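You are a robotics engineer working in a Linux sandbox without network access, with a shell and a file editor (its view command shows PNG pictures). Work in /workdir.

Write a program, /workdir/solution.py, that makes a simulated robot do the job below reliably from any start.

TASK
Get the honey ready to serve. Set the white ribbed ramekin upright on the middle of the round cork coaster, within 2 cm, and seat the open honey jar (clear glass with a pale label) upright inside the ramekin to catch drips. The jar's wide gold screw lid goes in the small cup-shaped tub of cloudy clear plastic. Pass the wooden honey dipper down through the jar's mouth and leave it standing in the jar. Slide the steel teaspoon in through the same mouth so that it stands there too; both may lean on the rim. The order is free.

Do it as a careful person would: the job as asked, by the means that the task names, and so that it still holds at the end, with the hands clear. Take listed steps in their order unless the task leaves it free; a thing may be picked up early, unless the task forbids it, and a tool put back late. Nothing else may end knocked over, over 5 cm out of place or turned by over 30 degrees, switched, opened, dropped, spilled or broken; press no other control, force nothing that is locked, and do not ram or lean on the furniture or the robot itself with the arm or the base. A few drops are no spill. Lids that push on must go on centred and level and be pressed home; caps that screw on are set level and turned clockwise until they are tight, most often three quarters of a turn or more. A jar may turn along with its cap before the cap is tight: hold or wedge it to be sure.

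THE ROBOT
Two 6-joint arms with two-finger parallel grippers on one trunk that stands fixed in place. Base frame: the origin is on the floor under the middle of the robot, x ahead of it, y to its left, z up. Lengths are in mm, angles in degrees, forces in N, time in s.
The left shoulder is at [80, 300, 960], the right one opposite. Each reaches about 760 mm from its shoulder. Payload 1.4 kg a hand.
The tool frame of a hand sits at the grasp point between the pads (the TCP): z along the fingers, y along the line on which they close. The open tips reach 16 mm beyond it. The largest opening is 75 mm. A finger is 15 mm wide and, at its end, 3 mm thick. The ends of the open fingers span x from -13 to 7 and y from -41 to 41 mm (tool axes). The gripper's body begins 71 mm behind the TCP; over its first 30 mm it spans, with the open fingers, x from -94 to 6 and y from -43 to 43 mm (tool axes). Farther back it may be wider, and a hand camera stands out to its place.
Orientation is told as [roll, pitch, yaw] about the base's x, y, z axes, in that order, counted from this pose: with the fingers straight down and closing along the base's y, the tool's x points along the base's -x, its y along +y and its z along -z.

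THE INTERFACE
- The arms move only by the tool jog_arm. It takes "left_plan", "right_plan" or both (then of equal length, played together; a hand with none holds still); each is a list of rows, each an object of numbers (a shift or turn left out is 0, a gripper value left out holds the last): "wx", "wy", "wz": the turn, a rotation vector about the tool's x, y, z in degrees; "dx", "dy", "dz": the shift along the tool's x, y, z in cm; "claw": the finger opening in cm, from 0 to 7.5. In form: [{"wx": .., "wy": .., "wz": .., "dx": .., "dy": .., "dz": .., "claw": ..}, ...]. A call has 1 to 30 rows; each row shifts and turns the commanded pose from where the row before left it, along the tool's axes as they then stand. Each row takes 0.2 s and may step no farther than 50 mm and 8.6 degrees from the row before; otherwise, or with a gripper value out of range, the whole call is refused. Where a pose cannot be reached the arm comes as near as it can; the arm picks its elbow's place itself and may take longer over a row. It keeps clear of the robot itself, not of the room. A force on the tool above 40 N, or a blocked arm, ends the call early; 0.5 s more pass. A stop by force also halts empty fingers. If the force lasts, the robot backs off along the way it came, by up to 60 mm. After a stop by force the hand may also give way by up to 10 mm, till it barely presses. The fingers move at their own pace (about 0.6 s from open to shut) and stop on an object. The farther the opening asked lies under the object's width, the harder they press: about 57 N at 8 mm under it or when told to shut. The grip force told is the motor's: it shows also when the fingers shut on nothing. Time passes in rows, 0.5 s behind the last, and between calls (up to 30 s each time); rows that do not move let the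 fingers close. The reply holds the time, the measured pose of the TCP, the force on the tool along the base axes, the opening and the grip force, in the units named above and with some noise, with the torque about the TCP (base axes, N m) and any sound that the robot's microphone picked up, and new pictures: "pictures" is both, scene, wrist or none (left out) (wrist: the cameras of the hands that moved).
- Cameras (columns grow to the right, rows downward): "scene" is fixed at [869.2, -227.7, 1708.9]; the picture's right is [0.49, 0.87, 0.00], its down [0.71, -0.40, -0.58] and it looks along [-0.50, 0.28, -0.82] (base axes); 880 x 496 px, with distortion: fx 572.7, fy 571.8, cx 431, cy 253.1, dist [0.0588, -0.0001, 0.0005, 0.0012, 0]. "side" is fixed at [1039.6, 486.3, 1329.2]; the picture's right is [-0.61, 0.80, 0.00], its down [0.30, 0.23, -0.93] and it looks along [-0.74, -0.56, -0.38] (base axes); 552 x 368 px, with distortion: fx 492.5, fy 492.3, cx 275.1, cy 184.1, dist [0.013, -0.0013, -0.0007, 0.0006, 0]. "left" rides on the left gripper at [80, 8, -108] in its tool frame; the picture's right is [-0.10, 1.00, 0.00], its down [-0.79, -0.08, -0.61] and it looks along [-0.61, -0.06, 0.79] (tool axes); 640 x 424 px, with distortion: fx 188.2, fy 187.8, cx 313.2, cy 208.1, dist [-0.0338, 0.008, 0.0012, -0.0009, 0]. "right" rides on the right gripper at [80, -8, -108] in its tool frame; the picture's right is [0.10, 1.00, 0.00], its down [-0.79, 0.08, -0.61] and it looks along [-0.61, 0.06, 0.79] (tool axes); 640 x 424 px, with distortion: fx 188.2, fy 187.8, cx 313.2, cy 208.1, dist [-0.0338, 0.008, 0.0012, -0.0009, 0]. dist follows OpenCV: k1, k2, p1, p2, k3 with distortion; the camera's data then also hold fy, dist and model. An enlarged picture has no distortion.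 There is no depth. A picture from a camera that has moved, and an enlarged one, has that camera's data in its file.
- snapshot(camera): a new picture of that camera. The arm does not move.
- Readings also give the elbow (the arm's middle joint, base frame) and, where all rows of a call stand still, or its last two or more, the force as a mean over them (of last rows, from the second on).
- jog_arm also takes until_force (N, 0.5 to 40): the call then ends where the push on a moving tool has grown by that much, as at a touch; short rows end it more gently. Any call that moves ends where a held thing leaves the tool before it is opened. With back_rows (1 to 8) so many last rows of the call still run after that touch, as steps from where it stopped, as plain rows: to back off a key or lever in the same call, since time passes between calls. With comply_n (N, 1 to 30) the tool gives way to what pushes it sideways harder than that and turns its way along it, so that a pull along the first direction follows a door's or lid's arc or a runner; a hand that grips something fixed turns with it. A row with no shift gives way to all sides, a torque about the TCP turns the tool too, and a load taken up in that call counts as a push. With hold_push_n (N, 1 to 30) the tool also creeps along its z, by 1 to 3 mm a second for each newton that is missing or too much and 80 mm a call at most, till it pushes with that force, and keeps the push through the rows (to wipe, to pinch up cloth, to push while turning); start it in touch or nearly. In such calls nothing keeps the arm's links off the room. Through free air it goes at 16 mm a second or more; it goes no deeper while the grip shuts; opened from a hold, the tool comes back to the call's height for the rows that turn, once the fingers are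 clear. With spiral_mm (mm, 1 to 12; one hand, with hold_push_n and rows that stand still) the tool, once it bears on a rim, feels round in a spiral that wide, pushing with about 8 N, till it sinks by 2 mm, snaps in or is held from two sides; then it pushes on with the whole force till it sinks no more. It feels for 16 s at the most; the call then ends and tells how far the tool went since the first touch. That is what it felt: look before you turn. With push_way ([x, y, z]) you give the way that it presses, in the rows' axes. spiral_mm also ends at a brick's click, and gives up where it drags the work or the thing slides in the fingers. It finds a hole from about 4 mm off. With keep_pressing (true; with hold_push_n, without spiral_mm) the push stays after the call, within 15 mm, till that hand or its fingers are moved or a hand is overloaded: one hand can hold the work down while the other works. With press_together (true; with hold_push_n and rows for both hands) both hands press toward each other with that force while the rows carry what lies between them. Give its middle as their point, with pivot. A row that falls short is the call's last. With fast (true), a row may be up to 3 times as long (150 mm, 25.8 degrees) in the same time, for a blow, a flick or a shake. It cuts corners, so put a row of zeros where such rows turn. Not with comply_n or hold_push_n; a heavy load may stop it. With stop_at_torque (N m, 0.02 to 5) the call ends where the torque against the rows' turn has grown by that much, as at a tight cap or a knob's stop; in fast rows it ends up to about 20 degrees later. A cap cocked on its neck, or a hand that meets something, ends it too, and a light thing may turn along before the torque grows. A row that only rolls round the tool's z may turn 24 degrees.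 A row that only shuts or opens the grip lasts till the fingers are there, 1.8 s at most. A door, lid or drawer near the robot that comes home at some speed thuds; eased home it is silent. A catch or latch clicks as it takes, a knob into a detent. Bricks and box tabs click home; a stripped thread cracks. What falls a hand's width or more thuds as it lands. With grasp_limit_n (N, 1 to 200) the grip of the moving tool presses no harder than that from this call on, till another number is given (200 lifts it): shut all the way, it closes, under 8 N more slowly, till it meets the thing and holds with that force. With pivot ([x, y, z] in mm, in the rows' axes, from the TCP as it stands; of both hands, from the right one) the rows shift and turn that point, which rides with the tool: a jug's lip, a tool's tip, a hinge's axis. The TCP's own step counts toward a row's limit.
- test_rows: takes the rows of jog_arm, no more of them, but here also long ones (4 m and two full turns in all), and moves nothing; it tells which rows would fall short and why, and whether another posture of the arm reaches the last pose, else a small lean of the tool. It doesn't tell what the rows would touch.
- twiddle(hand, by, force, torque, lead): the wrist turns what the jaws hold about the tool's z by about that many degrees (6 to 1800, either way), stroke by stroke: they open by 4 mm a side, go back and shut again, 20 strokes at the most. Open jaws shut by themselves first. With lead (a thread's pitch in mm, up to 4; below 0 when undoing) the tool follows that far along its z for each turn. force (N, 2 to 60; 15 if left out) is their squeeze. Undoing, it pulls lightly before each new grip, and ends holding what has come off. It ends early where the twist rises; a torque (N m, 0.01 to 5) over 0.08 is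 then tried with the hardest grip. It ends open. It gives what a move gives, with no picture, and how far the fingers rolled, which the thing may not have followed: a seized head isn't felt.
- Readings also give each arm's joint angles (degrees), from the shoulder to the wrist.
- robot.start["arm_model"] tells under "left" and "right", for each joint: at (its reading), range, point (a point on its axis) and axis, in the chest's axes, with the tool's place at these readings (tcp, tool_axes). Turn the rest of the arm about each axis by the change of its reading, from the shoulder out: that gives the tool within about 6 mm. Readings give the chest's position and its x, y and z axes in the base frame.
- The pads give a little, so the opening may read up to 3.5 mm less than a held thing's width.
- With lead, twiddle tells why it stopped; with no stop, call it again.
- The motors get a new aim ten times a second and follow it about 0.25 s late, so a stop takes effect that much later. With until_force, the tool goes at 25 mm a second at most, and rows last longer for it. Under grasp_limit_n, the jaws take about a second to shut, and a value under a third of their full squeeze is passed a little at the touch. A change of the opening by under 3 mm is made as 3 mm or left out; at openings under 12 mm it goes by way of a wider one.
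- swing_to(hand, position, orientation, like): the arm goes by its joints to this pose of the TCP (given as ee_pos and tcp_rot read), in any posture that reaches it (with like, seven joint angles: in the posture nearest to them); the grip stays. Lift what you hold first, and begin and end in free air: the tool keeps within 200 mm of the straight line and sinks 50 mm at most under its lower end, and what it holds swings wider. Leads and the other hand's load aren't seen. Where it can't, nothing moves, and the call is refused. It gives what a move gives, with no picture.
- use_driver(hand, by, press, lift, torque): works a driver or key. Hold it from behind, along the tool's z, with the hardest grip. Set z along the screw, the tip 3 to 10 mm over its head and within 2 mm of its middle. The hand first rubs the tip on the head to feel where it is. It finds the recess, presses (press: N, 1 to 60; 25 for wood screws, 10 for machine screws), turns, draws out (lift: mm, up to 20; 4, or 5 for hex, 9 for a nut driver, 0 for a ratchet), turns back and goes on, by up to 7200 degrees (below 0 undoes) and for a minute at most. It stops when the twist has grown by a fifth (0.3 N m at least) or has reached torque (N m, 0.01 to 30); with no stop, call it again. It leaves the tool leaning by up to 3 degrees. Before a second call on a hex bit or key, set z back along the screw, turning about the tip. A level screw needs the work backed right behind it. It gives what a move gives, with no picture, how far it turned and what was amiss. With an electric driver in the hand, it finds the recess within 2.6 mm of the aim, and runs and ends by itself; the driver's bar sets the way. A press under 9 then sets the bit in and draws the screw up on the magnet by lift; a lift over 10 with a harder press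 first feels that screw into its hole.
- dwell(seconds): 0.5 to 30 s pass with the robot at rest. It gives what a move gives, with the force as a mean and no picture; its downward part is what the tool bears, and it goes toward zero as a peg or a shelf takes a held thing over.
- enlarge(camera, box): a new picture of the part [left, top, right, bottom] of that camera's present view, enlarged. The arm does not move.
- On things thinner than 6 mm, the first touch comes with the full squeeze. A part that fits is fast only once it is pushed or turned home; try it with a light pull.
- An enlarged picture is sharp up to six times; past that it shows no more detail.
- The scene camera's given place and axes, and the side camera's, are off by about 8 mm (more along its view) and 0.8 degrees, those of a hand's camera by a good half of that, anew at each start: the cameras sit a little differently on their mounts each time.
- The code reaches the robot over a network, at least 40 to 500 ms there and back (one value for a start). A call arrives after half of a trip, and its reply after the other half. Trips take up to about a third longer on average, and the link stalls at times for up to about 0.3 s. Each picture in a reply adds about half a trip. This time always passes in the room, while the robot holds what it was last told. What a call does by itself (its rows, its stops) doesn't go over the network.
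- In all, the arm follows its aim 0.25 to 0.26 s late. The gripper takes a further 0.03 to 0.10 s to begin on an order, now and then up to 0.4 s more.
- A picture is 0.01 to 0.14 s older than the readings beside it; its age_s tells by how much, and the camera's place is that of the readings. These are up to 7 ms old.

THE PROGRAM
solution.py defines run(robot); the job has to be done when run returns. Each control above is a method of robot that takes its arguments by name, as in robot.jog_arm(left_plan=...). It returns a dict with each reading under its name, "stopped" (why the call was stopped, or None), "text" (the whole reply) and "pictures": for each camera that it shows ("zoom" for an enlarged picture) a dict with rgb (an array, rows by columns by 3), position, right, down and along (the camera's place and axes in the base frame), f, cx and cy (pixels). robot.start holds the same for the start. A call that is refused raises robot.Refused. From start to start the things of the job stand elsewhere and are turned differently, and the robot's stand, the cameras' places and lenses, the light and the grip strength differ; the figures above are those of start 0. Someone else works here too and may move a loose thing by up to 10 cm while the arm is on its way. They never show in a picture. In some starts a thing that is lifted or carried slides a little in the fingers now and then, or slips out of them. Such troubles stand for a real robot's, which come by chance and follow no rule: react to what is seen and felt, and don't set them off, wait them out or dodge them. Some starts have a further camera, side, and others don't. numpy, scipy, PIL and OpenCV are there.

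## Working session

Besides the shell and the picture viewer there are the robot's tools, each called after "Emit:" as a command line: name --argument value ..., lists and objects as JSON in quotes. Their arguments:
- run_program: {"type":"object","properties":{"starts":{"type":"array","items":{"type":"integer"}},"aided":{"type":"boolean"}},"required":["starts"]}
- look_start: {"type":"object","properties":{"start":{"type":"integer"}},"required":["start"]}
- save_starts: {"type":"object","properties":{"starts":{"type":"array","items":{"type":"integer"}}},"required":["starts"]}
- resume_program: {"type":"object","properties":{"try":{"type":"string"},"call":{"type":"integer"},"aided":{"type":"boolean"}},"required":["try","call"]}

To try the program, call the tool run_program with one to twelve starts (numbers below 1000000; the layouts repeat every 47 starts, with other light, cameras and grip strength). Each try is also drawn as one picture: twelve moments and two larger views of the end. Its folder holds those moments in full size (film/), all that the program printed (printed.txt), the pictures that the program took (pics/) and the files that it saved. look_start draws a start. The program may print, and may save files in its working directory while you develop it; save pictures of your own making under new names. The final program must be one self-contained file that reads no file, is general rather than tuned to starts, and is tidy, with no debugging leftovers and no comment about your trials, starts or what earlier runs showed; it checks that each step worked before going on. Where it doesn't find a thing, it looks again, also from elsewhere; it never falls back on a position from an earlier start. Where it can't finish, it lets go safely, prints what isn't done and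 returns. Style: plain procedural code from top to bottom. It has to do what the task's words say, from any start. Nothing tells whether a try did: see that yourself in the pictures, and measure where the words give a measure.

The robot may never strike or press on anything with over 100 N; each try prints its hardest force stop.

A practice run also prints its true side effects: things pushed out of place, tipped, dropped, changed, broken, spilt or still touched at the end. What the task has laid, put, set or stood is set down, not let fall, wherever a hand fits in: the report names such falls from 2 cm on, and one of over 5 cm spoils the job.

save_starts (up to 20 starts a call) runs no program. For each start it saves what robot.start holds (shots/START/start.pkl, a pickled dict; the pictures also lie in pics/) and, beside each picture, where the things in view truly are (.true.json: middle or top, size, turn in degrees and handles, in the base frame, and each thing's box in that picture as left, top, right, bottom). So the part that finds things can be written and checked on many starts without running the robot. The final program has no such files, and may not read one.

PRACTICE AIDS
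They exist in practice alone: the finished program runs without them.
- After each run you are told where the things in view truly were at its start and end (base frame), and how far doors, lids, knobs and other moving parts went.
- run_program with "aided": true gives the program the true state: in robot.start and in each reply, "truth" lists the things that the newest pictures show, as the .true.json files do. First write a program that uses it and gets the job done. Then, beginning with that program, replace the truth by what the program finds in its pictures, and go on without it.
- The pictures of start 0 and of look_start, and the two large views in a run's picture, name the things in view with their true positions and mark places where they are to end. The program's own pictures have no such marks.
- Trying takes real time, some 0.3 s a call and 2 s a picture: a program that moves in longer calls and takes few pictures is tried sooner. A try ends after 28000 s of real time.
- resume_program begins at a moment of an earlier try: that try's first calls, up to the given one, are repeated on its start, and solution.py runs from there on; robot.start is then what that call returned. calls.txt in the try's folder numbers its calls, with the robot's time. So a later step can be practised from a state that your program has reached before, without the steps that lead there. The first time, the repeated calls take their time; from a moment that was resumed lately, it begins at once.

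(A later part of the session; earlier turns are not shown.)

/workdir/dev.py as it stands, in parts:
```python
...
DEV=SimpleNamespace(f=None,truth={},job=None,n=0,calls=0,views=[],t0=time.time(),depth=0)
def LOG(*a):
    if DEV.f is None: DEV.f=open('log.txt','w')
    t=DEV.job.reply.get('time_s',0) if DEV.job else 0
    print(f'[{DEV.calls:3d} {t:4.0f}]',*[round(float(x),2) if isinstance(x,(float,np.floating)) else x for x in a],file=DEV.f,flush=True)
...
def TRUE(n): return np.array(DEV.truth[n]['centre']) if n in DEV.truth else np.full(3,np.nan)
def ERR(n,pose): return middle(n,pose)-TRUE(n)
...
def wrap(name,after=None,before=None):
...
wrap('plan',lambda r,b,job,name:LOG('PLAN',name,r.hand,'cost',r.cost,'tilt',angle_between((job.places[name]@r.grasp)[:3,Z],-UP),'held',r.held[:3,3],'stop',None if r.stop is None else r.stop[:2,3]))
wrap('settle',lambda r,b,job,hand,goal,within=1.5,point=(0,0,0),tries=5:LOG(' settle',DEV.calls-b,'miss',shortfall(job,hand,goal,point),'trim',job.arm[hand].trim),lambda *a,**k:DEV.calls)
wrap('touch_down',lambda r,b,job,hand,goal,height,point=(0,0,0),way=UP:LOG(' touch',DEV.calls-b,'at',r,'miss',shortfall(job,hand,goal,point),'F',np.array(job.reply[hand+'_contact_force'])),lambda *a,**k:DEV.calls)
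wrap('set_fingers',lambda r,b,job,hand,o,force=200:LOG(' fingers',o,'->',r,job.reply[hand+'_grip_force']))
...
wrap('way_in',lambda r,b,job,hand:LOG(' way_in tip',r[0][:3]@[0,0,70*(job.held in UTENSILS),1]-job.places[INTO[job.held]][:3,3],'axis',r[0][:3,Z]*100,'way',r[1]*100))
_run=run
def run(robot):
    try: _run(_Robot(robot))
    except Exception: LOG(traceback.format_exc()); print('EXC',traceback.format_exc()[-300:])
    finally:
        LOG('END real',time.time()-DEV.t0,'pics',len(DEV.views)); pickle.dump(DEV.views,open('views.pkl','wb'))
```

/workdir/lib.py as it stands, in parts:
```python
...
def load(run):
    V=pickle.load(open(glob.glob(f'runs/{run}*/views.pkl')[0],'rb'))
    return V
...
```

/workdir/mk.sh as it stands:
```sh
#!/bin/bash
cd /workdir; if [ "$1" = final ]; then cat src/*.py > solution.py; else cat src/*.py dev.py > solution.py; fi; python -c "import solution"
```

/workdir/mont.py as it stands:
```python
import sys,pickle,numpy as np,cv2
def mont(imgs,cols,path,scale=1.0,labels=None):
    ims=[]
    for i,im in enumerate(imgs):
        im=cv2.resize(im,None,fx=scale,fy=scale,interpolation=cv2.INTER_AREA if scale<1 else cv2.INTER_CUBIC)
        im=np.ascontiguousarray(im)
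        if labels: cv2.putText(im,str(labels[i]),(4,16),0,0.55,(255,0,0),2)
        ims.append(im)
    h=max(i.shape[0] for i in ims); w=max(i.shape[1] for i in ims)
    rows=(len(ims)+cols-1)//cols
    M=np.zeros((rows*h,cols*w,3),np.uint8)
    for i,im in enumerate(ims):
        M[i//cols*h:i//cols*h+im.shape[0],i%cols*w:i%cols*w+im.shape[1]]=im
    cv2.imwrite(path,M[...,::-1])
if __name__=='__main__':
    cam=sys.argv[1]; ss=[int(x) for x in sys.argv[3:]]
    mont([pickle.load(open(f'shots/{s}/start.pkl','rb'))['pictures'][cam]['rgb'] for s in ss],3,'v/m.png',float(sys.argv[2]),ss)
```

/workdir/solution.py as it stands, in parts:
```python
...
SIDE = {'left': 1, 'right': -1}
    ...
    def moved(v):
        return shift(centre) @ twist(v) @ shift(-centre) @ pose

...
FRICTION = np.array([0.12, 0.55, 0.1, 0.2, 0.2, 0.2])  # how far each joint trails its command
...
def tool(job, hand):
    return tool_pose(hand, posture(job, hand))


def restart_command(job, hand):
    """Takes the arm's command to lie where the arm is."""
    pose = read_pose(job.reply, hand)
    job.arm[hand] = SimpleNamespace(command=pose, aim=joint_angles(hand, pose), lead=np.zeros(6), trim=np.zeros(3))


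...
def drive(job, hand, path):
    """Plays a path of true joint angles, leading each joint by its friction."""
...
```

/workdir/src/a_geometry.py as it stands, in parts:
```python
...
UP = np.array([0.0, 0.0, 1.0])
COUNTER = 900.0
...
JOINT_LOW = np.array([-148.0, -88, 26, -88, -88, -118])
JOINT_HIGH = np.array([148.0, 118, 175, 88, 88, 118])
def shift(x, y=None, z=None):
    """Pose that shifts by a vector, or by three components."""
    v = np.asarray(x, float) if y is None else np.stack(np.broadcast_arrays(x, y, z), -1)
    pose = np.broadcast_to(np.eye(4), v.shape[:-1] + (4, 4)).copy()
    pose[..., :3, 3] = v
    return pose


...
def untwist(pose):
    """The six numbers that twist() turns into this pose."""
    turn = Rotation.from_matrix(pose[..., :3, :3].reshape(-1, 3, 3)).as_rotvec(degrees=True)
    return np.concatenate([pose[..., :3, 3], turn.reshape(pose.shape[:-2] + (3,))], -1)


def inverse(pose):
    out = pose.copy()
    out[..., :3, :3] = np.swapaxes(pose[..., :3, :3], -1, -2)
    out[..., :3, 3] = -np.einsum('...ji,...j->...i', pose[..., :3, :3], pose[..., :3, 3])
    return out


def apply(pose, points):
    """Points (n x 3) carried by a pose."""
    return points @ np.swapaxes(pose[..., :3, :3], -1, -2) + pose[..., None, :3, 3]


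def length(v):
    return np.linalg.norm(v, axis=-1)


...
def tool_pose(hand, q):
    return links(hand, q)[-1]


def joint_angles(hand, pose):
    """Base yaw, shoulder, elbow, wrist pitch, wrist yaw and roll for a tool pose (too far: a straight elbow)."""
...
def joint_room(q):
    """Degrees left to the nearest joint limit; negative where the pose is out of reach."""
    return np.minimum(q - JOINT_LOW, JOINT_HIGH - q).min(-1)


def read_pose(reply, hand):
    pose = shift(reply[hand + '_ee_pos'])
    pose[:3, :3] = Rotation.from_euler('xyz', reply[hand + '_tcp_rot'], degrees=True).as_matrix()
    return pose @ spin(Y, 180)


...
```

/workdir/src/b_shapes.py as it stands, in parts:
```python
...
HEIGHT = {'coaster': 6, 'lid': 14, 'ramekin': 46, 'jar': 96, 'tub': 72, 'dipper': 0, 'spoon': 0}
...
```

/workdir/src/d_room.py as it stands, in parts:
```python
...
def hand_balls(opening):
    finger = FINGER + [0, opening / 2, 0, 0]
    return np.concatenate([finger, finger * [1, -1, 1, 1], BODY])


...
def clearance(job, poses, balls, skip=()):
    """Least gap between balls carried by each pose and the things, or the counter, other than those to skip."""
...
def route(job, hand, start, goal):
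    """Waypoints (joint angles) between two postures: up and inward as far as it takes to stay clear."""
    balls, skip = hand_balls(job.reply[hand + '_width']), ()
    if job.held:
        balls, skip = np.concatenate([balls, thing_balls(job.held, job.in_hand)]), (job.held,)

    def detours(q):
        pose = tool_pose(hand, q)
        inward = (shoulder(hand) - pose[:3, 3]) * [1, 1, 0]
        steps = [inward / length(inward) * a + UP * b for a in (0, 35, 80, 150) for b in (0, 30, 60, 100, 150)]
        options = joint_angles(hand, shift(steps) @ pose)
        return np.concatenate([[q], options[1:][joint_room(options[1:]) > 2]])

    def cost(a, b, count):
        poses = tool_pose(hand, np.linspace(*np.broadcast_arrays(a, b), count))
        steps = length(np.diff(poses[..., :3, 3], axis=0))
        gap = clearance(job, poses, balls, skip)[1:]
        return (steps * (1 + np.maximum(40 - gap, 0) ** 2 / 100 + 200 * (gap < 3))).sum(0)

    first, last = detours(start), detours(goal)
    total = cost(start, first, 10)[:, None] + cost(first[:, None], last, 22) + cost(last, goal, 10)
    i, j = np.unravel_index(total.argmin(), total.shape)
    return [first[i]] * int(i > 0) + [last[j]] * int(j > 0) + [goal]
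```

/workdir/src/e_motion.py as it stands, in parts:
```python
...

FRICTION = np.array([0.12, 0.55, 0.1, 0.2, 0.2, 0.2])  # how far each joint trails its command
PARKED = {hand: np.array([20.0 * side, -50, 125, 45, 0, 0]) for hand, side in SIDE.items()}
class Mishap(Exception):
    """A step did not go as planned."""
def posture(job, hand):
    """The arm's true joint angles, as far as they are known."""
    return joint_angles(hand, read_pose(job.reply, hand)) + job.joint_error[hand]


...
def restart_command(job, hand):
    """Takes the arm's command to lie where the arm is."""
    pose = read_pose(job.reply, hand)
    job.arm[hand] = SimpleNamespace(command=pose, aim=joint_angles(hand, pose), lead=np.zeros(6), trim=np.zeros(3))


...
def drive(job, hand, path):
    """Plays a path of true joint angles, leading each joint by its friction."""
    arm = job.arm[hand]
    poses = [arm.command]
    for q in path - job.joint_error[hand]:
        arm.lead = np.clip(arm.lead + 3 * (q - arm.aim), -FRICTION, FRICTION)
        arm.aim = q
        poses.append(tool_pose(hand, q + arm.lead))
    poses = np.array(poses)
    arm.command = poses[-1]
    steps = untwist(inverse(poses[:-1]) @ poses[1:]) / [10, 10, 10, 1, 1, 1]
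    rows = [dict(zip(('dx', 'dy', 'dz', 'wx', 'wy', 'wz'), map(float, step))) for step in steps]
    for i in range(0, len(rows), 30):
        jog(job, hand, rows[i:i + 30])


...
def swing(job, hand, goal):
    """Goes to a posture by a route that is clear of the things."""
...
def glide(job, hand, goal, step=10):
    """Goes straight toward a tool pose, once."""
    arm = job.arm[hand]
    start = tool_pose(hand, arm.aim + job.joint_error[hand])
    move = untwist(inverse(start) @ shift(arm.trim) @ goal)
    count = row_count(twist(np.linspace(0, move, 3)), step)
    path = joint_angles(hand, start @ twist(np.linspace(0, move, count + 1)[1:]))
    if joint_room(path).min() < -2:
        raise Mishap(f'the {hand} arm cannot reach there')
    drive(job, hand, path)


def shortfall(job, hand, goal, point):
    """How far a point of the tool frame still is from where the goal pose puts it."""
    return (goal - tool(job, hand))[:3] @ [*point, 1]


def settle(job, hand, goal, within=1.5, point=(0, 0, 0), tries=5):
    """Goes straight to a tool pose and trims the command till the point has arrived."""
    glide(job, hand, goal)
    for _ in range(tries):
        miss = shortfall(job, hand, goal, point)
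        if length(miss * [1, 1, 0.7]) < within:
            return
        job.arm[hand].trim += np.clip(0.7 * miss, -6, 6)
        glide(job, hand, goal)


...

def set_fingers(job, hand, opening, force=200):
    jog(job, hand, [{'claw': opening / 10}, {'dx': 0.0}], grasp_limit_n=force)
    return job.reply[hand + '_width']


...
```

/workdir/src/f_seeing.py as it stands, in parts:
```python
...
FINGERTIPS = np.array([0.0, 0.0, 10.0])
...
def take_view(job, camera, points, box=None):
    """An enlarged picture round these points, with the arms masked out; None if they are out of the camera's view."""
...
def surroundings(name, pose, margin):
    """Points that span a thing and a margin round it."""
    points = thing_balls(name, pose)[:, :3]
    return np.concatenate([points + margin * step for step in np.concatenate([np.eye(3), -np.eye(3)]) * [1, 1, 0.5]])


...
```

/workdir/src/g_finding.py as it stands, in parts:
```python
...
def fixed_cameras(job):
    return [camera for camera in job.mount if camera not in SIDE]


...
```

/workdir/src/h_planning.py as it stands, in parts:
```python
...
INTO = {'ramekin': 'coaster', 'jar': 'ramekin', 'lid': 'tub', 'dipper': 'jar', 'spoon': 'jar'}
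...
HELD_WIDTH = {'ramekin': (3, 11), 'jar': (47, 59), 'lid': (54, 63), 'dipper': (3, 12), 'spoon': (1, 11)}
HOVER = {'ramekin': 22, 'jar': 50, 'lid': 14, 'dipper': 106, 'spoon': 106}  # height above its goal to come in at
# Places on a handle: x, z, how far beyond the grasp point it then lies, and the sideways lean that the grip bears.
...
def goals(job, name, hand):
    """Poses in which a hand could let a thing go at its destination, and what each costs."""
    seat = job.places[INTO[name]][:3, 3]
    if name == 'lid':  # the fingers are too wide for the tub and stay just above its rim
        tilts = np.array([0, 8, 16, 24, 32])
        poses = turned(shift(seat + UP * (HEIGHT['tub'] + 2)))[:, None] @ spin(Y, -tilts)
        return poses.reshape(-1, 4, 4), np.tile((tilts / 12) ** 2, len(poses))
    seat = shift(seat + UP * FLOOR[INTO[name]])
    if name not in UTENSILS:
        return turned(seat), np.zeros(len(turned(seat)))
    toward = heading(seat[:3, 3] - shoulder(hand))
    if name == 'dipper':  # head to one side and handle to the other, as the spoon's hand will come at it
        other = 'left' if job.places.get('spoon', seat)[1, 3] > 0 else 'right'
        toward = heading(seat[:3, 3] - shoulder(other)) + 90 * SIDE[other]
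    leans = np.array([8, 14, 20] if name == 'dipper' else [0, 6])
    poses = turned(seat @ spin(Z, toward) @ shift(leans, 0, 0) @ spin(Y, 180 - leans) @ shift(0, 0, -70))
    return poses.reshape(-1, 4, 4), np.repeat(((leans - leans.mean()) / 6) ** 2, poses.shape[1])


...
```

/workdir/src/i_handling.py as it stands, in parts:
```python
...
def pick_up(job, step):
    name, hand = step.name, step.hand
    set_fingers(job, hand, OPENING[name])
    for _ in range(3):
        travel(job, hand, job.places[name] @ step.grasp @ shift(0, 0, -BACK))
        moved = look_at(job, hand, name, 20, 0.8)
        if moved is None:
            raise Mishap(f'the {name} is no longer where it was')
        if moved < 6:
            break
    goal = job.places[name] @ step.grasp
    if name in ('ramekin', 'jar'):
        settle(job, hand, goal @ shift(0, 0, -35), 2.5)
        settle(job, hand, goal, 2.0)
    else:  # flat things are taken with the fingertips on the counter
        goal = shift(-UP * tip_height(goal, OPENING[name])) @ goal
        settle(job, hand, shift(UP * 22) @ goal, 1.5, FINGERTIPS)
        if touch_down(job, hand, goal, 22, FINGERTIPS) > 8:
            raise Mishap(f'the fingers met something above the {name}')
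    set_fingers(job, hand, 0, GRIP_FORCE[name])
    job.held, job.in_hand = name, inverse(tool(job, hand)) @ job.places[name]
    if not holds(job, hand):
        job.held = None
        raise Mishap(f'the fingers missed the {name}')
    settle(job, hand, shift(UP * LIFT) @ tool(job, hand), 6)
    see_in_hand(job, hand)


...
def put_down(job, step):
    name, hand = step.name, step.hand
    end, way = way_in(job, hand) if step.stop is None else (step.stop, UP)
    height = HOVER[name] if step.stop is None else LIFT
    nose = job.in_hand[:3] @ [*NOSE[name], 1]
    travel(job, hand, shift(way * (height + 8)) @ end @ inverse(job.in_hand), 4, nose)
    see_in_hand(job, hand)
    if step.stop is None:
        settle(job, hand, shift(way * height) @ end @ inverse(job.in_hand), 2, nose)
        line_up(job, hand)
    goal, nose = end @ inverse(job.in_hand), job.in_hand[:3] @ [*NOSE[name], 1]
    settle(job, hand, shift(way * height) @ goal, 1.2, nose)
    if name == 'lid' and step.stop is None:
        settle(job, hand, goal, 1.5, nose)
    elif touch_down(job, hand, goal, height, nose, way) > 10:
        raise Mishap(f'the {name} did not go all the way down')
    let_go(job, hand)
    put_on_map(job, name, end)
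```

View /workdir/v/m.png

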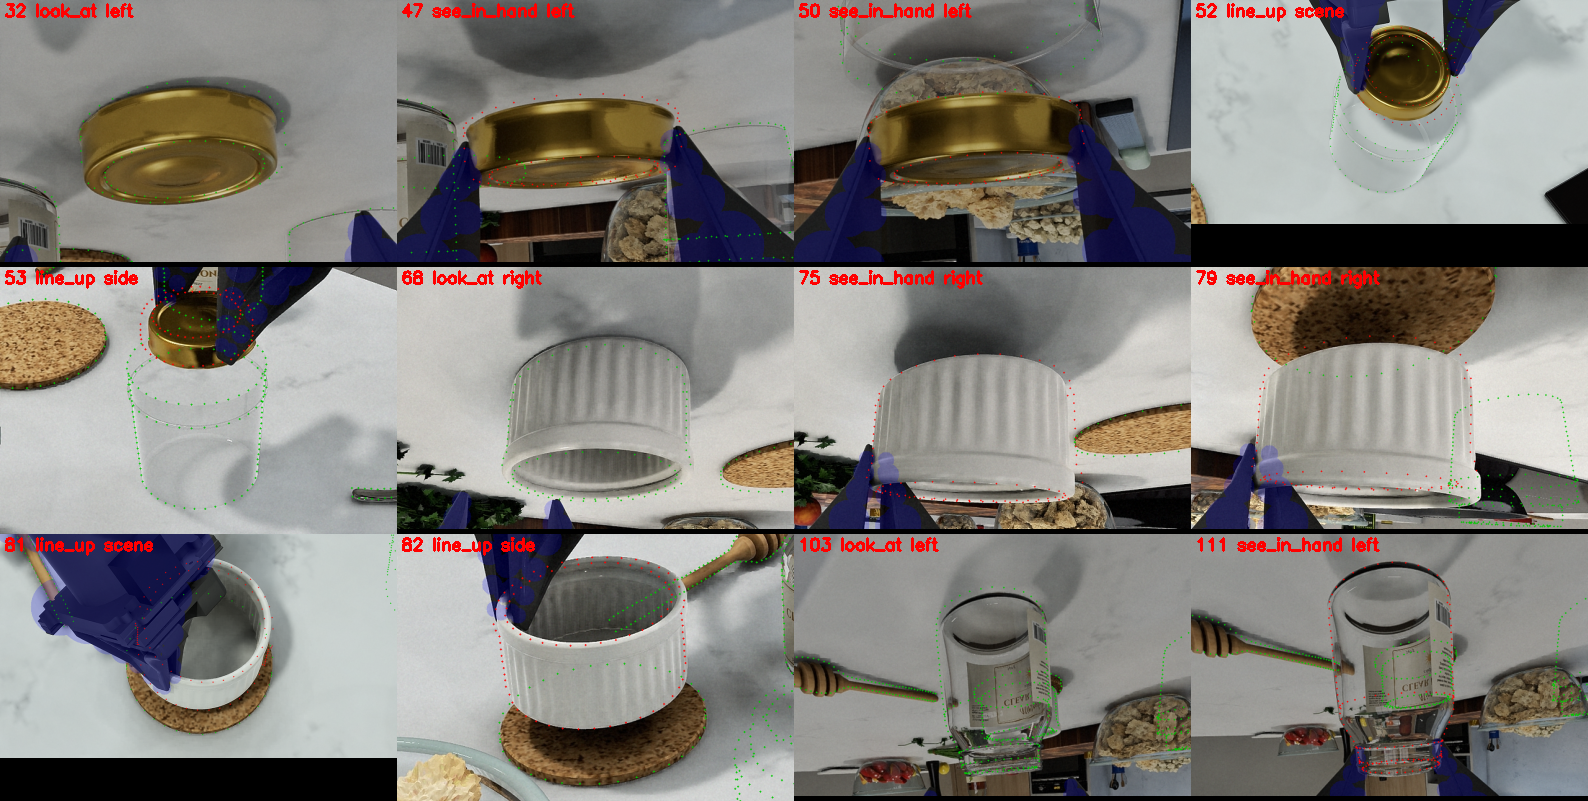

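```bash
cd /workdir; ls runs/016_start0; head -c 1200 runs/016_start0/calls.txt; grep -n "^ *8[3-8]" runs/016_start0/calls.txt | cut -c1-400
```

```text
calls.txt
film
film.png
log.txt
pics
printed.txt
solution.py
views.pkl
1 1.6 s jog_arm
2 4.7 s jog_arm
3 6.4 s jog_arm
4 9.5 s jog_arm
5 9.7 s enlarge
6 10.1 s enlarge
7 10.4 s enlarge
8 11.1 s enlarge
9 11.8 s enlarge
10 12.4 s enlarge
11 13.0 s enlarge
12 13.6 s enlarge
13 14.2 s enlarge
14 18.2 s jog_arm
15 18.4 s enlarge
16 21.5 s jog_arm
17 21.7 s enlarge
18 26.4 s jog_arm
19 26.6 s enlarge
20 30.9 s jog_arm
21 34.9 s jog_arm
22 35.0 s enlarge
23 38.0 s jog_arm
24 38.2 s enlarge
25 43.0 s jog_arm
26 43.2 s enlarge
27 46.6 s jog_arm
28 47.8 s jog_arm
29 51.5 s jog_arm
30 52.4 s jog_arm
31 53.3 s jog_arm
32 53.5 s enlarge
33 55.5 s jog_arm
34 56.4 s jog_arm
35 57.3 s jog_arm
36 58.2 s jog_arm
37 59.1 s jog_arm
38 60.0 s jog_arm
39 61.1 s jog_arm
40 62.2 s jog_arm
41 63.0 s jog_arm
42 64.0 s jog_arm
43 64.9 s jog_arm
44 65.8 s jog_arm
45 67.8 s jog_arm
46 69.3 s jog_arm
47 69.5 s enlarge
48 74.5 s jog_arm
49 75.3 s jog_arm
50 75.5 s enlarge
51 76.6 s jog_arm
52 76.8 s enlarge
53 77.2 s enlarge
54 78.4 s jog_arm
55 79.3 s jog_arm
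56 80.3 s jog_arm
57 81.4 s jog_arm
58 82.3 s jog_arm
59 83.2 s jog_arm
60 84.1 s jog_arm
61 85.0 s jog_arm
62 90.9 s jog_arm
63 92.7 s jog_arm
64 97.3 s jog_arm
65 98.6 s jog_arm
66 102.5 s jog_arm
67 103.4 s jog_arm
68 10383:83 120.3 s jog_arm
84:84 121.2 s jog_arm
85:85 122.1 s jog_arm
86:86 123.0 s jog_arm
87:87 123.9 s jog_arm
88:88 124.8 s jog_arm
```

```bash
cd /workdir; python - <<'EOF'
s=open('src/e_motion.py').read()
s=s.replace("trim=np.zeros(3))","trim=np.zeros(6))")
s=s.replace("poses.append(tool_pose(hand, q + arm.lead))","poses.append(tool_pose(hand, np.clip(q + arm.lead + arm.trim, JOINT_LOW, JOINT_HIGH)))")
s=s.replace("move = untwist(inverse(start) @ shift(arm.trim) @ goal)","move = untwist(inverse(start) @ goal)")
s=s.replace("    if joint_room(path).min() < -2:\n        raise Mishap(f'the {hand} arm cannot reach there')\n","    if joint_room(path).min() < -5:\n        raise Mishap(f'the {hand} arm cannot reach there')\n")
a=s.index("def settle("); b=s.index("def set_fingers")
s=s[:a]+'''def settle(job, hand, goal, within=1.5, point=(0, 0, 0), slack=4.0):
    """Goes straight to a tool pose and trims the command till the point is within so much sideways, and slack in height."""
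    glide(job, hand, goal)
    for _ in range(6):
        miss = shortfall(job, hand, goal, point)
        if length(miss[:2]) < within and abs(miss[2]) < max(slack, within):
            return
        job.arm[hand].trim += np.clip(joint_angles(hand, goal) - posture(job, hand), -1.5, 1.5)
        glide(job, hand, goal)


def travel(job, hand, goal, within=4.0, point=(0, 0, 0)):
    swing(job, hand, joint_angles(hand, goal))
    settle(job, hand, goal, within, point)


def touch_down(job, hand, goal, point=(0, 0, 0), way=UP):
    """Comes down toward a tool pose till something bears the hand. Returns how high above the pose that is."""
    arm = job.arm[hand]
    asked = (tool_pose(hand, arm.aim + job.joint_error[hand]) - goal)[2] @ [*point, 1]
    height = -shortfall(job, hand, goal, point)[2]
    stalled = -8  # friction takes up the first of the way
    while stalled < 4.5 and height > -12:
        step = np.clip(height - 5, 3, 9)
        asked -= step
        glide(job, hand, shift(way * asked + (way - UP) * (height - step - asked)) @ goal, 6)
        sunk = height + shortfall(job, hand, goal, point)[2]
        height -= sunk
        stalled = 0 if sunk > 0.6 * step else stalled + step - sunk
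        arm.trim += 0.5 * np.clip(joint_angles(hand, shift(way * height) @ goal) - posture(job, hand), -0.5, 0.5)
    return height


'''+s[b:]
open('src/e_motion.py','w').write(s)
s=open('src/i_handling.py').read()
s=s.replace("touch_down(job, hand, goal, 22, FINGERTIPS)","touch_down(job, hand, goal, FINGERTIPS)").replace("touch_down(job, hand, goal, height, nose, way)","touch_down(job, hand, goal, nose, way)")
s=s.replace("settle(job, hand, goal, 2.0)","settle(job, hand, goal, 2.0, slack=2.5)").replace("settle(job, hand, goal, 1.5, nose)","settle(job, hand, goal, 1.5, nose, 2.5)")
open('src/i_handling.py','w').write(s)
s=open('src/h_planning.py').read()
s=s.replace("(HEIGHT['tub'] + 2)","(HEIGHT['tub'] + 9)").replace("'lid': 14, 'dipper': 106","'lid': 10, 'dipper': 106")
open('src/h_planning.py','w').write(s)
s=open('dev.py').read()
s=s.replace("within=1.5,point=(0,0,0),tries=5:","within=1.5,point=(0,0,0),slack=4:").replace("goal,height,point=(0,0,0),way=UP","goal,point=(0,0,0),way=UP")
s=s.replace("_run=run","""DEV.q=[]
wrap('drive',lambda r,b,job,hand,path:DEV.q.append((DEV.calls,hand,job.held,job.arm[hand].aim.copy(),job.arm[hand].lead.copy(),job.arm[hand].trim.copy(),joint_angles(hand,read_pose(job.reply,hand)),len(path))))
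_run=run""").replace("pickle.dump(DEV.views,open('views.pkl','wb'))","pickle.dump(DEV.views,open('views.pkl','wb')); pickle.dump(DEV.q,open('q.pkl','wb'))")
s=s.replace("print('EXC',traceback.format_exc()[-300:])","print('EXC',traceback.format_exc().strip().split('\\n')[-1])")
s=s.replace("'trim',job.arm[hand].trim)","'trim',job.arm[hand].trim[1:4])")
open('dev.py','w').write(s)
EOF
./mk.sh
```

```text
(no output)
```

Emit:
run_program --starts '[0,7]' --aided true

```text
start 0: the program ran to its end; ended at 156 s after 109 calls; force stops 0; side effects: honey jar is still touched; picture: runs/017_start0/film.png
truly, at the start (base frame, mm): ramekin middle [545.0, -221.0, 923.0], turned -89.0 degrees; coaster middle [589.0, -43.0, 903.0], turned 84.0 degrees; honey jar middle [467.0, 15.0, 948.0], turned 106.0 degrees; lid middle [460.0, 110.0, 907.0], turned -90.0 degrees; clear plastic tub middle [621.0, 129.0, 936.0], turned 76.0 degrees; honey dipper middle [451.0, -108.0, 912.0], turned 179.0 degrees; honey jar top [467.0, 15.0, 904.0], turned 106.0 degrees; teaspoon middle [547.0, 266.0, 907.0], turned 125.0 degrees; parsley sprig middle [662.0, -378.0, 909.0], turned 94.0 degrees; parsley sprig middle [712.0, -335.0, 909.0], turned 86.0 degrees
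truly, at the end (base frame, mm): ramekin middle [592.0, -43.0, 929.0], turned -79.0 degrees; coaster middle [590.0, -43.0, 903.0], turned 84.0 degrees; honey jar middle [591.0, -45.0, 987.0], turned 106.0 degrees; lid middle [621.0, 129.0, 911.0], turned -78.0 degrees; clear plastic tub middle [621.0, 129.0, 936.0], turned 77.0 degrees; honey dipper middle [451.0, -108.0, 912.0], turned 179.0 degrees; honey jar top [590.0, -43.0, 943.0], turned 106.0 degrees; teaspoon middle [547.0, 266.0, 907.0], turned 125.0 degrees; piece of bread middle [749.0, 26.0, 961.0]; piece of bread middle [749.0, 45.0, 980.0]; piece of bread middle [764.0, 8.0, 971.0]; piece of bread middle [773.0, 25.0, 968.0]; piece of bread middle [784.0, -4.0, 956.0]; piece of bread middle [782.0, 10.0, 939.0]; piece of bread middle [764.0, 76.0, 974.0]; piece of bread middle [802.0, 5.0, 968.0]
EXC <run_path>.Mishap: the jar did not go all the way down

start 7: the program ran to its end; ended at 101 s after 71 calls; force stops 0; side effects: ramekin was let fall 4 cm into its place; picture: runs/017_start7/film.png
truly, at the start (base frame, mm): ramekin middle [554.0, -200.0, 923.0], turned 69.0 degrees; coaster middle [602.0, -13.0, 903.0], turned -94.0 degrees; honey jar middle [419.0, 12.0, 948.0], turned 27.0 degrees; lid middle [460.0, 110.0, 907.0], turned -90.0 degrees; clear plastic tub middle [553.0, 124.0, 936.0], turned -22.0 degrees; honey dipper middle [457.0, -79.0, 912.0], turned 11.0 degrees; honey jar top [419.0, 12.0, 904.0], turned 27.0 degrees; teaspoon middle [455.0, 341.0, 907.0], turned 179.0 degrees; parsley sprig middle [662.0, -378.0, 909.0], turned 94.0 degrees; parsley sprig middle [712.0, -335.0, 909.0], turned 86.0 degrees
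truly, at the end (base frame, mm): ramekin middle [590.0, -208.0, 923.0], turned 25.0 degrees; coaster middle [602.0, -13.0, 903.0], turned -94.0 degrees; honey jar middle [419.0, 12.0, 948.0], turned 27.0 degrees; lid middle [553.0, 124.0, 918.0], turned -83.0 degrees; clear plastic tub middle [553.0, 124.0, 936.0], turned -22.0 degrees; honey dipper middle [457.0, -79.0, 912.0], turned 11.0 degrees; honey jar top [419.0, 12.0, 904.0], turned 27.0 degrees; teaspoon middle [455.0, 341.0, 907.0], turned 179.0 degrees; parsley sprig middle [712.0, -335.0, 909.0], turned 86.0 degrees; parsley sprig middle [662.0, -378.0, 909.0], turned 94.0 degrees; piece of bread middle [764.0, 8.0, 971.0]; piece of bread middle [749.0, 26.0, 961.0]; piece of bread middle [784.0, -4.0, 956.0]; piece of bread middle [749.0, 45.0, 980.0]; piece of bread middle [773.0, 25.0, 968.0]; piece of bread middle [802.0, 5.0, 968.0]
EXC <run_path>.Mishap: the right arm stopped: stopped in row 8 (right hand): the held thing left the tool; the commanded pose is now the measured one
```

```bash
cd /workdir; grep -v '^ *File\|^    ' runs/017_start0/log.txt | cut -c1-200 | tail -22; echo; grep -v '^ *File\|^    ' runs/017_start7/log.txt | cut -c1-200 | tail -14; python - <<'EOF'
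from lib import *
Q=pickle.load(open('runs/017_start0/q.pkl','rb'))
for c,h,held,aim,lead,trim,q,n in Q[-34:]:
    print(c,h[0],held,n,'aim',aim[1:4],'lead',lead[1:4],'cmd-q',(aim+lead+trim-q)[:5],'aim-q',(aim-q)[:4])
EOF
```

```text
[ 83  119]  fingers 34 -> 33.8 0.0
[ 85  122]  settle 2 miss [ 0.4 -0.1 -6.1] trim [-0.3  0.3 -0.9]
[ 86  127] PLAN jar left cost 0.04 tilt 60.0 held [ 0.   0.  92.2] stop None
[ 87  128]  fingers 75 -> 75.0 0.0
[ 90  134]  settle 2 miss [-0.5  1.3 -1.4] trim [ 0.1 -0.6 -0.5]
[ 91  134] look_at left jar moved 3.86 err [-3.7 -3.6  0. ]
[ 92  136]  settle 1 miss [-1.2  1.6 -1. ] trim [ 0.1 -0.6 -0.5]
[ 93  138]  settle 1 miss [-1.4  1.1 -1.6] trim [ 0.1 -0.6 -0.5]
[ 94  140]  fingers 0 -> 51.5 34.0
[ 96  142]  settle 2 miss [ 1.5 -0.4  3.2] trim [-0.9 -0.7 -1.9]
[ 97  142]  in_hand 0.25 change [-0.  -0.3 -3.  -0.4 -0.8  0.2] err [-5.4 -2.8  2.3] tilt 0.36 1 w 51.5
[ 97  142]  way_in tip [0. 0. 8.] axis [  0.   0. 100.] way [  0.   0. 100.]
[ 99  148]  settle 1 miss [ 3.8 -1.1 -0.6] trim [-0.9 -0.7 -1.9]
[100  148]  in_hand 0.29 change [ 0.3  0.9  0.6  1.2 -0.2 -0.6] err [-3.8 -1.4  3.1] tilt 1.21 1 w 51.5
[103  151]  settle 3 miss [-0.4  1.4 -3.6] trim [ 0.1 -1.4 -1.7]
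[105  151]  line_up [-3.2  3.5 -0.1] err [-8.   0.   3.6] tilt 0.65 1 w 51.5 seat err [-8.6 -2.3 -0. ]
[107  154]  settle 2 miss [0.7 0.2 3.7] trim [-0.3 -1.3 -1.4]
[109  156]  touch 2 at 29.39 miss [  0.5  -0.4 -29.4] F [ 8.6 -5.7  1.9]
[109  156] Traceback (most recent call last):
<run_path>.Mishap: the jar did not go all the way down

[109  156] END real 194.84 pics 30

[ 60   86]  fingers 34 -> 33.8 0.1
[ 62   91]  settle 1 miss [ 0.2 -0.2 -0.8] trim [0. 0. 0.]
[ 63   91] look_at right ramekin moved 2.24 err [ 0.3 -0.2 -0. ]
[ 65   94]  settle 2 miss [-0.5 -0.4  0.9] trim [ 0.2 -0.6 -0.2]
[ 66   95]  settle 1 miss [0.3 0.  0. ] trim [ 0.2 -0.6 -0.2]
[ 67   96]  fingers 0 -> 6.7 51.4
[ 69   98]  settle 2 miss [2.8 0.5 2.1] trim [-0.9 -1.  -1.3]
[ 70   98]  in_hand 0.36 change [-2.5  0.1  4.3  2.1  2.4 -0.1] err [ 2.4 -0.6 -0.6] tilt 3.64 1 w 6.7
[ 70   98]  way_in tip [0. 0. 6.] axis [  0.   0. 100.] way [  0.   0. 100.]
[ 71   98] STOPPED stopped in row 8 (right hand): the held thing left the tool; the commanded pose is now the measured one
[ 71  101] Traceback (most recent call last):
<run_path>.Mishap: the right arm stopped: stopped in row 8 (right hand): the held thing left the tool; the commanded pose is now the measured one

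[ 71  101] END real 124.78 pics 22
64 r ramekin 3 aim [17.03 97.67 18.  ] lead [-0.55 -0.1   0.2 ] cmd-q [ 0.2  -1.36 -1.18 -0.96 -0.24] aim-q [ 0.09 -1.09 -0.52 -0.59]
65 r ramekin 1 aim [17.03 97.67 18.  ] lead [-0.55 -0.1   0.2 ] cmd-q [ 0.21 -1.64 -1.33 -1.54  0.05] aim-q [ 0.02 -0.28 -0.15 -0.57]
67 r ramekin 17 aim [33.27 74.22 20.31] lead [ 0.55  0.1  -0.2 ] cmd-q [ 0.19 -0.4   0.65 -3.01 -0.04] aim-q [-0.01 -0.14  1.63 -1.65]
68 r ramekin 1 aim [33.27 74.22 20.31] lead [ 0.55  0.1  -0.2 ] cmd-q [ 0.19 -0.4   0.63 -2.99 -0.04] aim-q [-0.01 -0.14  1.61 -1.62]
69 r ramekin 1 aim [33.27 74.22 20.31] lead [ 0.55  0.1  -0.2 ] cmd-q [ 0.17 -0.63  0.99 -3.35  0.05] aim-q [-0.02 -0.23  0.47 -0.49]
71 r ramekin 2 aim [36.13 69.52 25.32] lead [ 0.55 -0.1   0.2 ] cmd-q [-0.06  0.04 -1.18 -1.47  0.5 ] aim-q [-0.01  0.44 -1.5   0.99]
72 r ramekin 1 aim [36.13 69.52 25.32] lead [ 0.55 -0.1   0.2 ] cmd-q [-0.09 -0.09 -1.   -1.37  0.59] aim-q [-0.03 -0.13  0.18  0.1 ]
75 r ramekin 1 aim [36.37 69.02 25.57] lead [ 0.55 -0.1   0.2 ] cmd-q [-0.09 -0.25 -0.54 -1.76  0.37] aim-q [-0.03 -0.28  0.64 -0.29]
76 r ramekin 1 aim [36.37 69.02 25.57] lead [ 0.55 -0.1   0.2 ] cmd-q [-0.09 -0.51  0.09 -2.07  0.3 ] aim-q [ 0.   -0.27  0.64 -0.31]
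77 r ramekin 1 aim [36.37 69.02 25.57] lead [ 0.55 -0.1   0.2 ] cmd-q [-0.26 -0.84  0.46 -2.38  0.49] aim-q [-0.17 -0.33  0.37 -0.3 ]
78 r ramekin 1 aim [36.37 69.02 25.57] lead [ 0.55 -0.1   0.2 ] cmd-q [-0.23 -1.16  0.79 -2.64  0.51] aim-q [ 0.03 -0.32  0.33 -0.26]
79 r ramekin 2 aim [36.48 70.89 23.6 ] lead [ 0.55  0.1  -0.2 ] cmd-q [-0.11 -1.05  0.52 -2.77  0.48] aim-q [ 0.15 -0.21 -0.14  0.  ]
80 r ramekin 1 aim [36.57 71.87 22.52] lead [ 0.55  0.1  -0.2 ] cmd-q [-0.11 -1.   -0.31 -1.8   0.46] aim-q [ 0.07 -0.08 -1.2   1.23]
81 r ramekin 1 aim [36.64 72.45 21.88] lead [ 0.55  0.1  -0.2 ] cmd-q [-0.08 -1.    0.24 -2.07  0.43] aim-q [ 0.07 -0.12 -0.62  0.98]
82 r ramekin 1 aim [36.72 73.01 21.24] lead [ 0.55  0.1  -0.2 ] cmd-q [-0.2  -0.81  0.18 -1.58  0.46] aim-q [-0.08  0.1  -0.65  1.29]
84 r None 6 aim [25.93 81.77 21.91] lead [-0.55  0.1   0.2 ] cmd-q [ 0.25 -0.87  0.42  0.06  0.03] aim-q [ 0.17  1.09 -0.15  2.28]
85 r None 1 aim [25.93 81.77 21.91] lead [-0.55  0.1   0.2 ] cmd-q [ 0.27  0.13 -0.32  0.14 -0.08] aim-q [ 0.02  1.   -0.75  0.86]
86 r None 21 aim [-50.17 125.08  42.91] lead [-0.55  0.1   0.2 ] cmd-q [ 0.09 -0.27  0.52  0.55  0.16] aim-q [0.21 0.28 0.42 0.35]
88 l None 19 aim [ -1.34 115.51   5.12] lead [ 0.55 -0.1  -0.2 ] cmd-q [-0.12  0.7  -0.74 -0.68  0.25] aim-q [ 0.    0.15 -0.64 -0.48]
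89 l None 1 aim [ -1.34 115.51   5.12] lead [ 0.55 -0.1  -0.2 ] cmd-q [-0.13  0.69 -0.7  -0.7   0.26] aim-q [-0.01  0.14 -0.6  -0.5 ]
90 l None 1 aim [ -1.34 115.51   5.12] lead [ 0.55 -0.1  -0.2 ] cmd-q [ 0.07  0.53 -0.32 -0.82 -0.03] aim-q [ 0.19 -0.15  0.38 -0.12]
92 l None 3 aim [  3.4  112.61   3.17] lead [ 0.55 -0.1  -0.2 ] cmd-q [ 0.32  0.29  0.02 -1.13 -0.25] aim-q [ 0.21 -0.39  0.72 -0.43]
93 l None 4 aim [ 10.8  108.41  -0.03] lead [ 0.55 -0.1  -0.2 ] cmd-q [ 0.08  0.38  0.1  -1.3  -0.03] aim-q [ 0.11 -0.31  0.81 -0.59]
95 l jar 4 aim [  9.92 103.17   5.2 ] lead [-0.55 -0.1   0.2 ] cmd-q [ 0.05 -1.41 -0.77 -1.68 -0.17] aim-q [ 0.18 -1.   -0.07 -1.38]
96 l jar 1 aim [  9.92 103.17   5.2 ] lead [-0.55 -0.1   0.2 ] cmd-q [ 0.24 -1.55 -0.81 -2.22 -0.59] aim-q [ 0.19 -0.14 -0.04 -0.54]
98 l jar 17 aim [45.97 38.77 34.36] lead [ 0.55 -0.1   0.  ] cmd-q [ 0.17  0.67 -2.18 -1.7  -0.17] aim-q [ 0.02  0.98 -1.41  0.18]
99 l jar 1 aim [45.97 38.77 34.36] lead [ 0.55 -0.1   0.  ] cmd-q [ 0.16  0.7  -2.23 -1.68 -0.16] aim-q [ 0.01  1.01 -1.46  0.2 ]
101 l jar 1 aim [45.   42.13 32.1 ] lead [-0.55  0.1  -0.2 ] cmd-q [-0.18 -0.9  -2.5  -1.42 -0.05] aim-q [-0.23  0.51 -1.93  0.66]
102 l jar 1 aim [45.   42.13 32.1 ] lead [-0.55  0.1  -0.2 ] cmd-q [-0.05 -0.41 -1.28 -1.86 -0.09] aim-q [ 0.13  0.49  0.79 -0.44]
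103 l jar 1 aim [45.   42.13 32.1 ] lead [-0.55  0.1  -0.2 ] cmd-q [ 0.04  0.13 -1.84 -1.19  0.01] aim-q [ 0.09  0.54 -0.56  0.67]
106 l jar 1 aim [47.07 38.45 33.72] lead [ 0.55 -0.1   0.2 ] cmd-q [ 0.03  0.29 -1.43 -1.17 -0.16] aim-q [ 0.08 -0.41  0.05  0.29]
107 l jar 1 aim [47.07 38.45 33.72] lead [ 0.55 -0.1   0.2 ] cmd-q [ 0.06 -0.12 -1.26 -1.39 -0.14] aim-q [ 0.02 -0.4   0.16 -0.22]
108 l jar 2 aim [45.92 42.64 30.68] lead [-0.55  0.1  -0.2 ] cmd-q [ 0.04 -1.57 -1.24 -2.16 -0.12] aim-q [ 0.   -0.76 -0.01 -0.59]
109 l jar 2 aim [45.07 46.22 27.94] lead [-0.55  0.1  -0.2 ] cmd-q [ 0.04 -1.3  -0.91 -2.01 -0.21] aim-q [ 0.01 -0.24  0.07 -0.19]
```

```bash
cd /workdir; cat > exp.py <<'EOF'

def run(robot):
    np.set_printoptions(precision=2,suppress=True,linewidth=200)
    job = SimpleNamespace(robot=robot, reply=robot.start, arm={}, places={}, held=None, joint_error={h: np.zeros(6) for h in SIDE})
    h='left'; restart_command(job,h); FRICTION[:]=0
    glide(job,h,shift(-25,15,25)@tool(job,h))
    f=open('log.txt','w')
    def mv(j,d,n):
        q0=posture(job,h); a=job.arm[h].aim.copy(); b=a.copy(); b[j]+=d
        drive(job,h,np.linspace(a,b,n+1)[1:]); return (posture(job,h)-q0)[j], (job.arm[h].aim-posture(job,h))[j]
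    for j in (1,2,3):
        for sgn in (-1,1):
            out=[mv(j,sgn*3,8)[1]]
            for n in (1,2,3,5):
                out.append(mv(j,sgn*0.6,n)[0]); out.append(mv(j,sgn*0.6,5)[1])
            print('j',j,sgn,'edge %.2f'%out[0],'moved(.6) n=1,2,3,5',np.array(out[1::2]),'edge',np.array(out[2::2]),file=f)
        for sgn in (-1,1):
            print('  reverse',sgn,np.array([mv(j,sgn*0.4,3)[0] for _ in range(8)]),file=f)
    f.close()
EOF
cat src/*.py exp.py > solution.py
```

```text
(no output)
```

Emit:
resume_program --try "017_start0" --call 103

```text
start 0: the program ran to its end; ended at 299 s after 103 calls; force stops 0; side effects: honey jar is still touched; picture: runs/018_start0/film.png
truly, at the start (base frame, mm): ramekin middle [545.0, -221.0, 923.0], turned -89.0 degrees; coaster middle [589.0, -43.0, 903.0], turned 84.0 degrees; honey jar middle [467.0, 15.0, 948.0], turned 106.0 degrees; lid middle [460.0, 110.0, 907.0], turned -90.0 degrees; clear plastic tub middle [621.0, 129.0, 936.0], turned 76.0 degrees; honey dipper middle [451.0, -108.0, 912.0], turned 179.0 degrees; honey jar top [467.0, 15.0, 904.0], turned 106.0 degrees; teaspoon middle [547.0, 266.0, 907.0], turned 125.0 degrees; parsley sprig middle [662.0, -378.0, 909.0], turned 94.0 degrees; parsley sprig middle [712.0, -335.0, 909.0], turned 86.0 degrees
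truly, at the end (base frame, mm): ramekin middle [592.0, -43.0, 929.0], turned -79.0 degrees; coaster middle [590.0, -43.0, 903.0], turned 84.0 degrees; honey jar middle [562.0, -29.0, 1029.0], turned 106.0 degrees; lid middle [621.0, 129.0, 911.0], turned -78.0 degrees; clear plastic tub middle [621.0, 129.0, 936.0], turned 77.0 degrees; honey dipper middle [451.0, -108.0, 912.0], turned 179.0 degrees; honey jar top [562.0, -28.0, 985.0], turned 106.0 degrees; teaspoon middle [547.0, 266.0, 907.0], turned 125.0 degrees; piece of bread middle [749.0, 45.0, 980.0]; piece of bread middle [749.0, 26.0, 961.0]; piece of bread middle [764.0, 8.0, 971.0]; piece of bread middle [773.0, 25.0, 968.0]; piece of bread middle [764.0, 76.0, 974.0]; piece of bread middle [784.0, -4.0, 956.0]; piece of bread middle [787.0, 51.0, 981.0]; piece of bread middle [782.0, 10.0, 939.0]
```

```bash
cd /workdir; cat runs/018*/log.txt
```

```text
j 1 -1 edge -0.88 moved(.6) n=1,2,3,5 [-0.49 -0.4  -0.58 -0.47] edge [-0.67 -0.58 -0.37 -0.04]
j 1 1 edge 1.65 moved(.6) n=1,2,3,5 [1.35 0.85 0.32 1.16] edge [1.34 1.16 1.05 0.44]
  reverse -1 [ 0.16 -0.03 -0.02 -0.28  0.09 -0.6  -1.02  0.1 ]
  reverse 1 [-0.03  0.04  0.08  0.02  0.34  0.19  0.07  0.17]
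j 2 -1 edge -1.29 moved(.6) n=1,2,3,5 [-1.28 -0.63  0.15 -0.7 ] edge [-0.9  -0.56 -0.6  -1.26]
j 2 1 edge -0.12 moved(.6) n=1,2,3,5 [ 0.23  1.28 -0.02  0.72] edge [-0.05  0.08 -0.38 -0.19]
  reverse -1 [-0.1  -0.2  -1.77  0.18 -0.33 -0.43 -1.14  0.15]
  reverse 1 [ 0.97  0.28  0.84  0.3  -0.1  -0.02  0.24  1.46]
j 3 -1 edge -1.00 moved(.6) n=1,2,3,5 [-0.34 -0.33 -0.6  -0.53] edge [-0.57  0.03 -0.65 -0.19]
j 3 1 edge 0.58 moved(.6) n=1,2,3,5 [ 1.79  0.33  1.46 -0.37] edge [ 0.45  0.2  -0.29  0.36]
  reverse -1 [ 0.08  0.01 -0.53 -0.33  0.13 -0.9  -0.16 -0.11]
  reverse 1 [-0.51  0.54  0.65 -0.08  0.94  0.04 -0.34  0.76]
```

```bash
cd /workdir; python - <<'EOF'
s=open('src/e_motion.py').read()
s=s.replace("[0.12, 0.55, 0.1, 0.2, 0.2, 0.2]","[0.12, 0.55, 0.3, 0.3, 0.2, 0.2]")
a=s.index("def settle("); b=s.index("def set_fingers")
s=s[:a]+'''def trim(job, hand, goal, point, gain):
    """Corrects the joints' commands for how far the tool, and above all one point of it, is from the goal."""
    q = posture(job, hand)
    back = inverse(tool_pose(hand, q) @ shift(point))
    effect, miss = untwist(back @ tool_pose(hand, q + np.eye(6)) @ shift(point)), untwist(back @ goal @ shift(point))
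    job.arm[hand].trim += np.clip(gain * np.linalg.solve(effect @ effect.T + np.eye(6), effect @ miss), -1.2, 1.2)


def settle(job, hand, goal, within=1.5, point=(0, 0, 0), slack=4.0):
    """Goes straight to a tool pose, till a point of the tool is within so much sideways and the slack in height."""
    glide(job, hand, goal)
    for _ in range(8):
        miss = shortfall(job, hand, goal, point)
        if length(miss[:2]) < within and abs(miss[2]) < max(slack, within):
            return
        trim(job, hand, goal, point, 0.7)
        glide(job, hand, goal)


def travel(job, hand, goal, within=4.0, point=(0, 0, 0)):
    swing(job, hand, joint_angles(hand, goal))
    settle(job, hand, goal, within, point)


def touch_down(job, hand, goal, point=(0, 0, 0), way=UP):
    """Comes down toward a tool pose till something bears the hand. Returns how high above the pose that is."""
    height = asked = -shortfall(job, hand, goal, point)[2]
    start = tool_pose(hand, job.arm[hand].aim + job.joint_error[hand])
    ahead = (start - goal)[2] @ [*point, 1] - height
    while height - asked < 10 and height > -10:
        step = np.clip(height / 4, 4, 8)
        asked -= step
        glide(job, hand, shift(way * (height - step) + UP * (asked + ahead - height + step)) @ goal, 4)
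        height = -shortfall(job, hand, goal, point)[2]
        trim(job, hand, shift(way * height) @ goal, point, 0.5)
    glide(job, hand, shift(way * height + UP * (ahead - 4)) @ goal, 4)
    return height


'''+s[b:]
open('src/e_motion.py','w').write(s)
s=open('src/d_room.py').read()
s=s.replace("""        gap = clearance(job, poses, balls, skip)[1:]
""","""        above = (apply(poses, balls[:, :3])[..., 2] - balls[:, 3]).min(-1) - COUNTER
        gap = np.minimum(clearance(job, poses, balls, skip), 2 * above)[1:]
""").replace("hand_balls(job.reply[hand + '_width']), ()","hand_balls(job.reply[hand + '_width']), ('counter',)").replace("job.in_hand)]), (job.held,)","job.in_hand)]), ('counter', job.held)")
open('src/d_room.py','w').write(s)
s=open('dev.py').read()
s=s.replace("_run=run","""def _after_park(r,b,job,hand):
    if job.known_counter is not None:
        n=DEV.last
        for c in fixed_cameras(job): take_view(job,c,surroundings(n,job.places[n],40))
        LOG('RESULT',n,'err',ERR(n,job.places[n]),DEV.truth.get(n,{}).get('tilt'),'rel',TRUE(n)-TRUE(INTO[n]))
wrap('park',_after_park)
wrap('put_down',None,lambda job,step:setattr(DEV,'last',step.name))
def _trim(r,b,job,hand,goal,point,gain):
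    if gain==0.5: DEV.steps.append(shortfall(job,hand,goal,point)[:2].round(1).tolist()+[round((tool(job,hand)[2]@[*point,1])-900,1)])
wrap('trim',_trim); DEV.steps=[]
wrap('touch_down',lambda *a,**k:LOG('   steps',str(np.array(DEV.steps).tolist()).replace(',','')),lambda *a,**k:DEV.steps.clear())
_run=run""")
open('dev.py','w').write(s)
EOF
./mk.sh; cat > lg.sh <<'EOF'
#!/bin/bash
# lg.sh run-prefix [tail lines] [grep -v pattern]
grep -v '^ *File\|^    \|^$' runs/$1*/log.txt | grep -v "${3:-zzzz}" | cut -c1-${4:-210} | tail -${2:-1000}
EOF
chmod +x lg.sh
```

```text
(no output)
```

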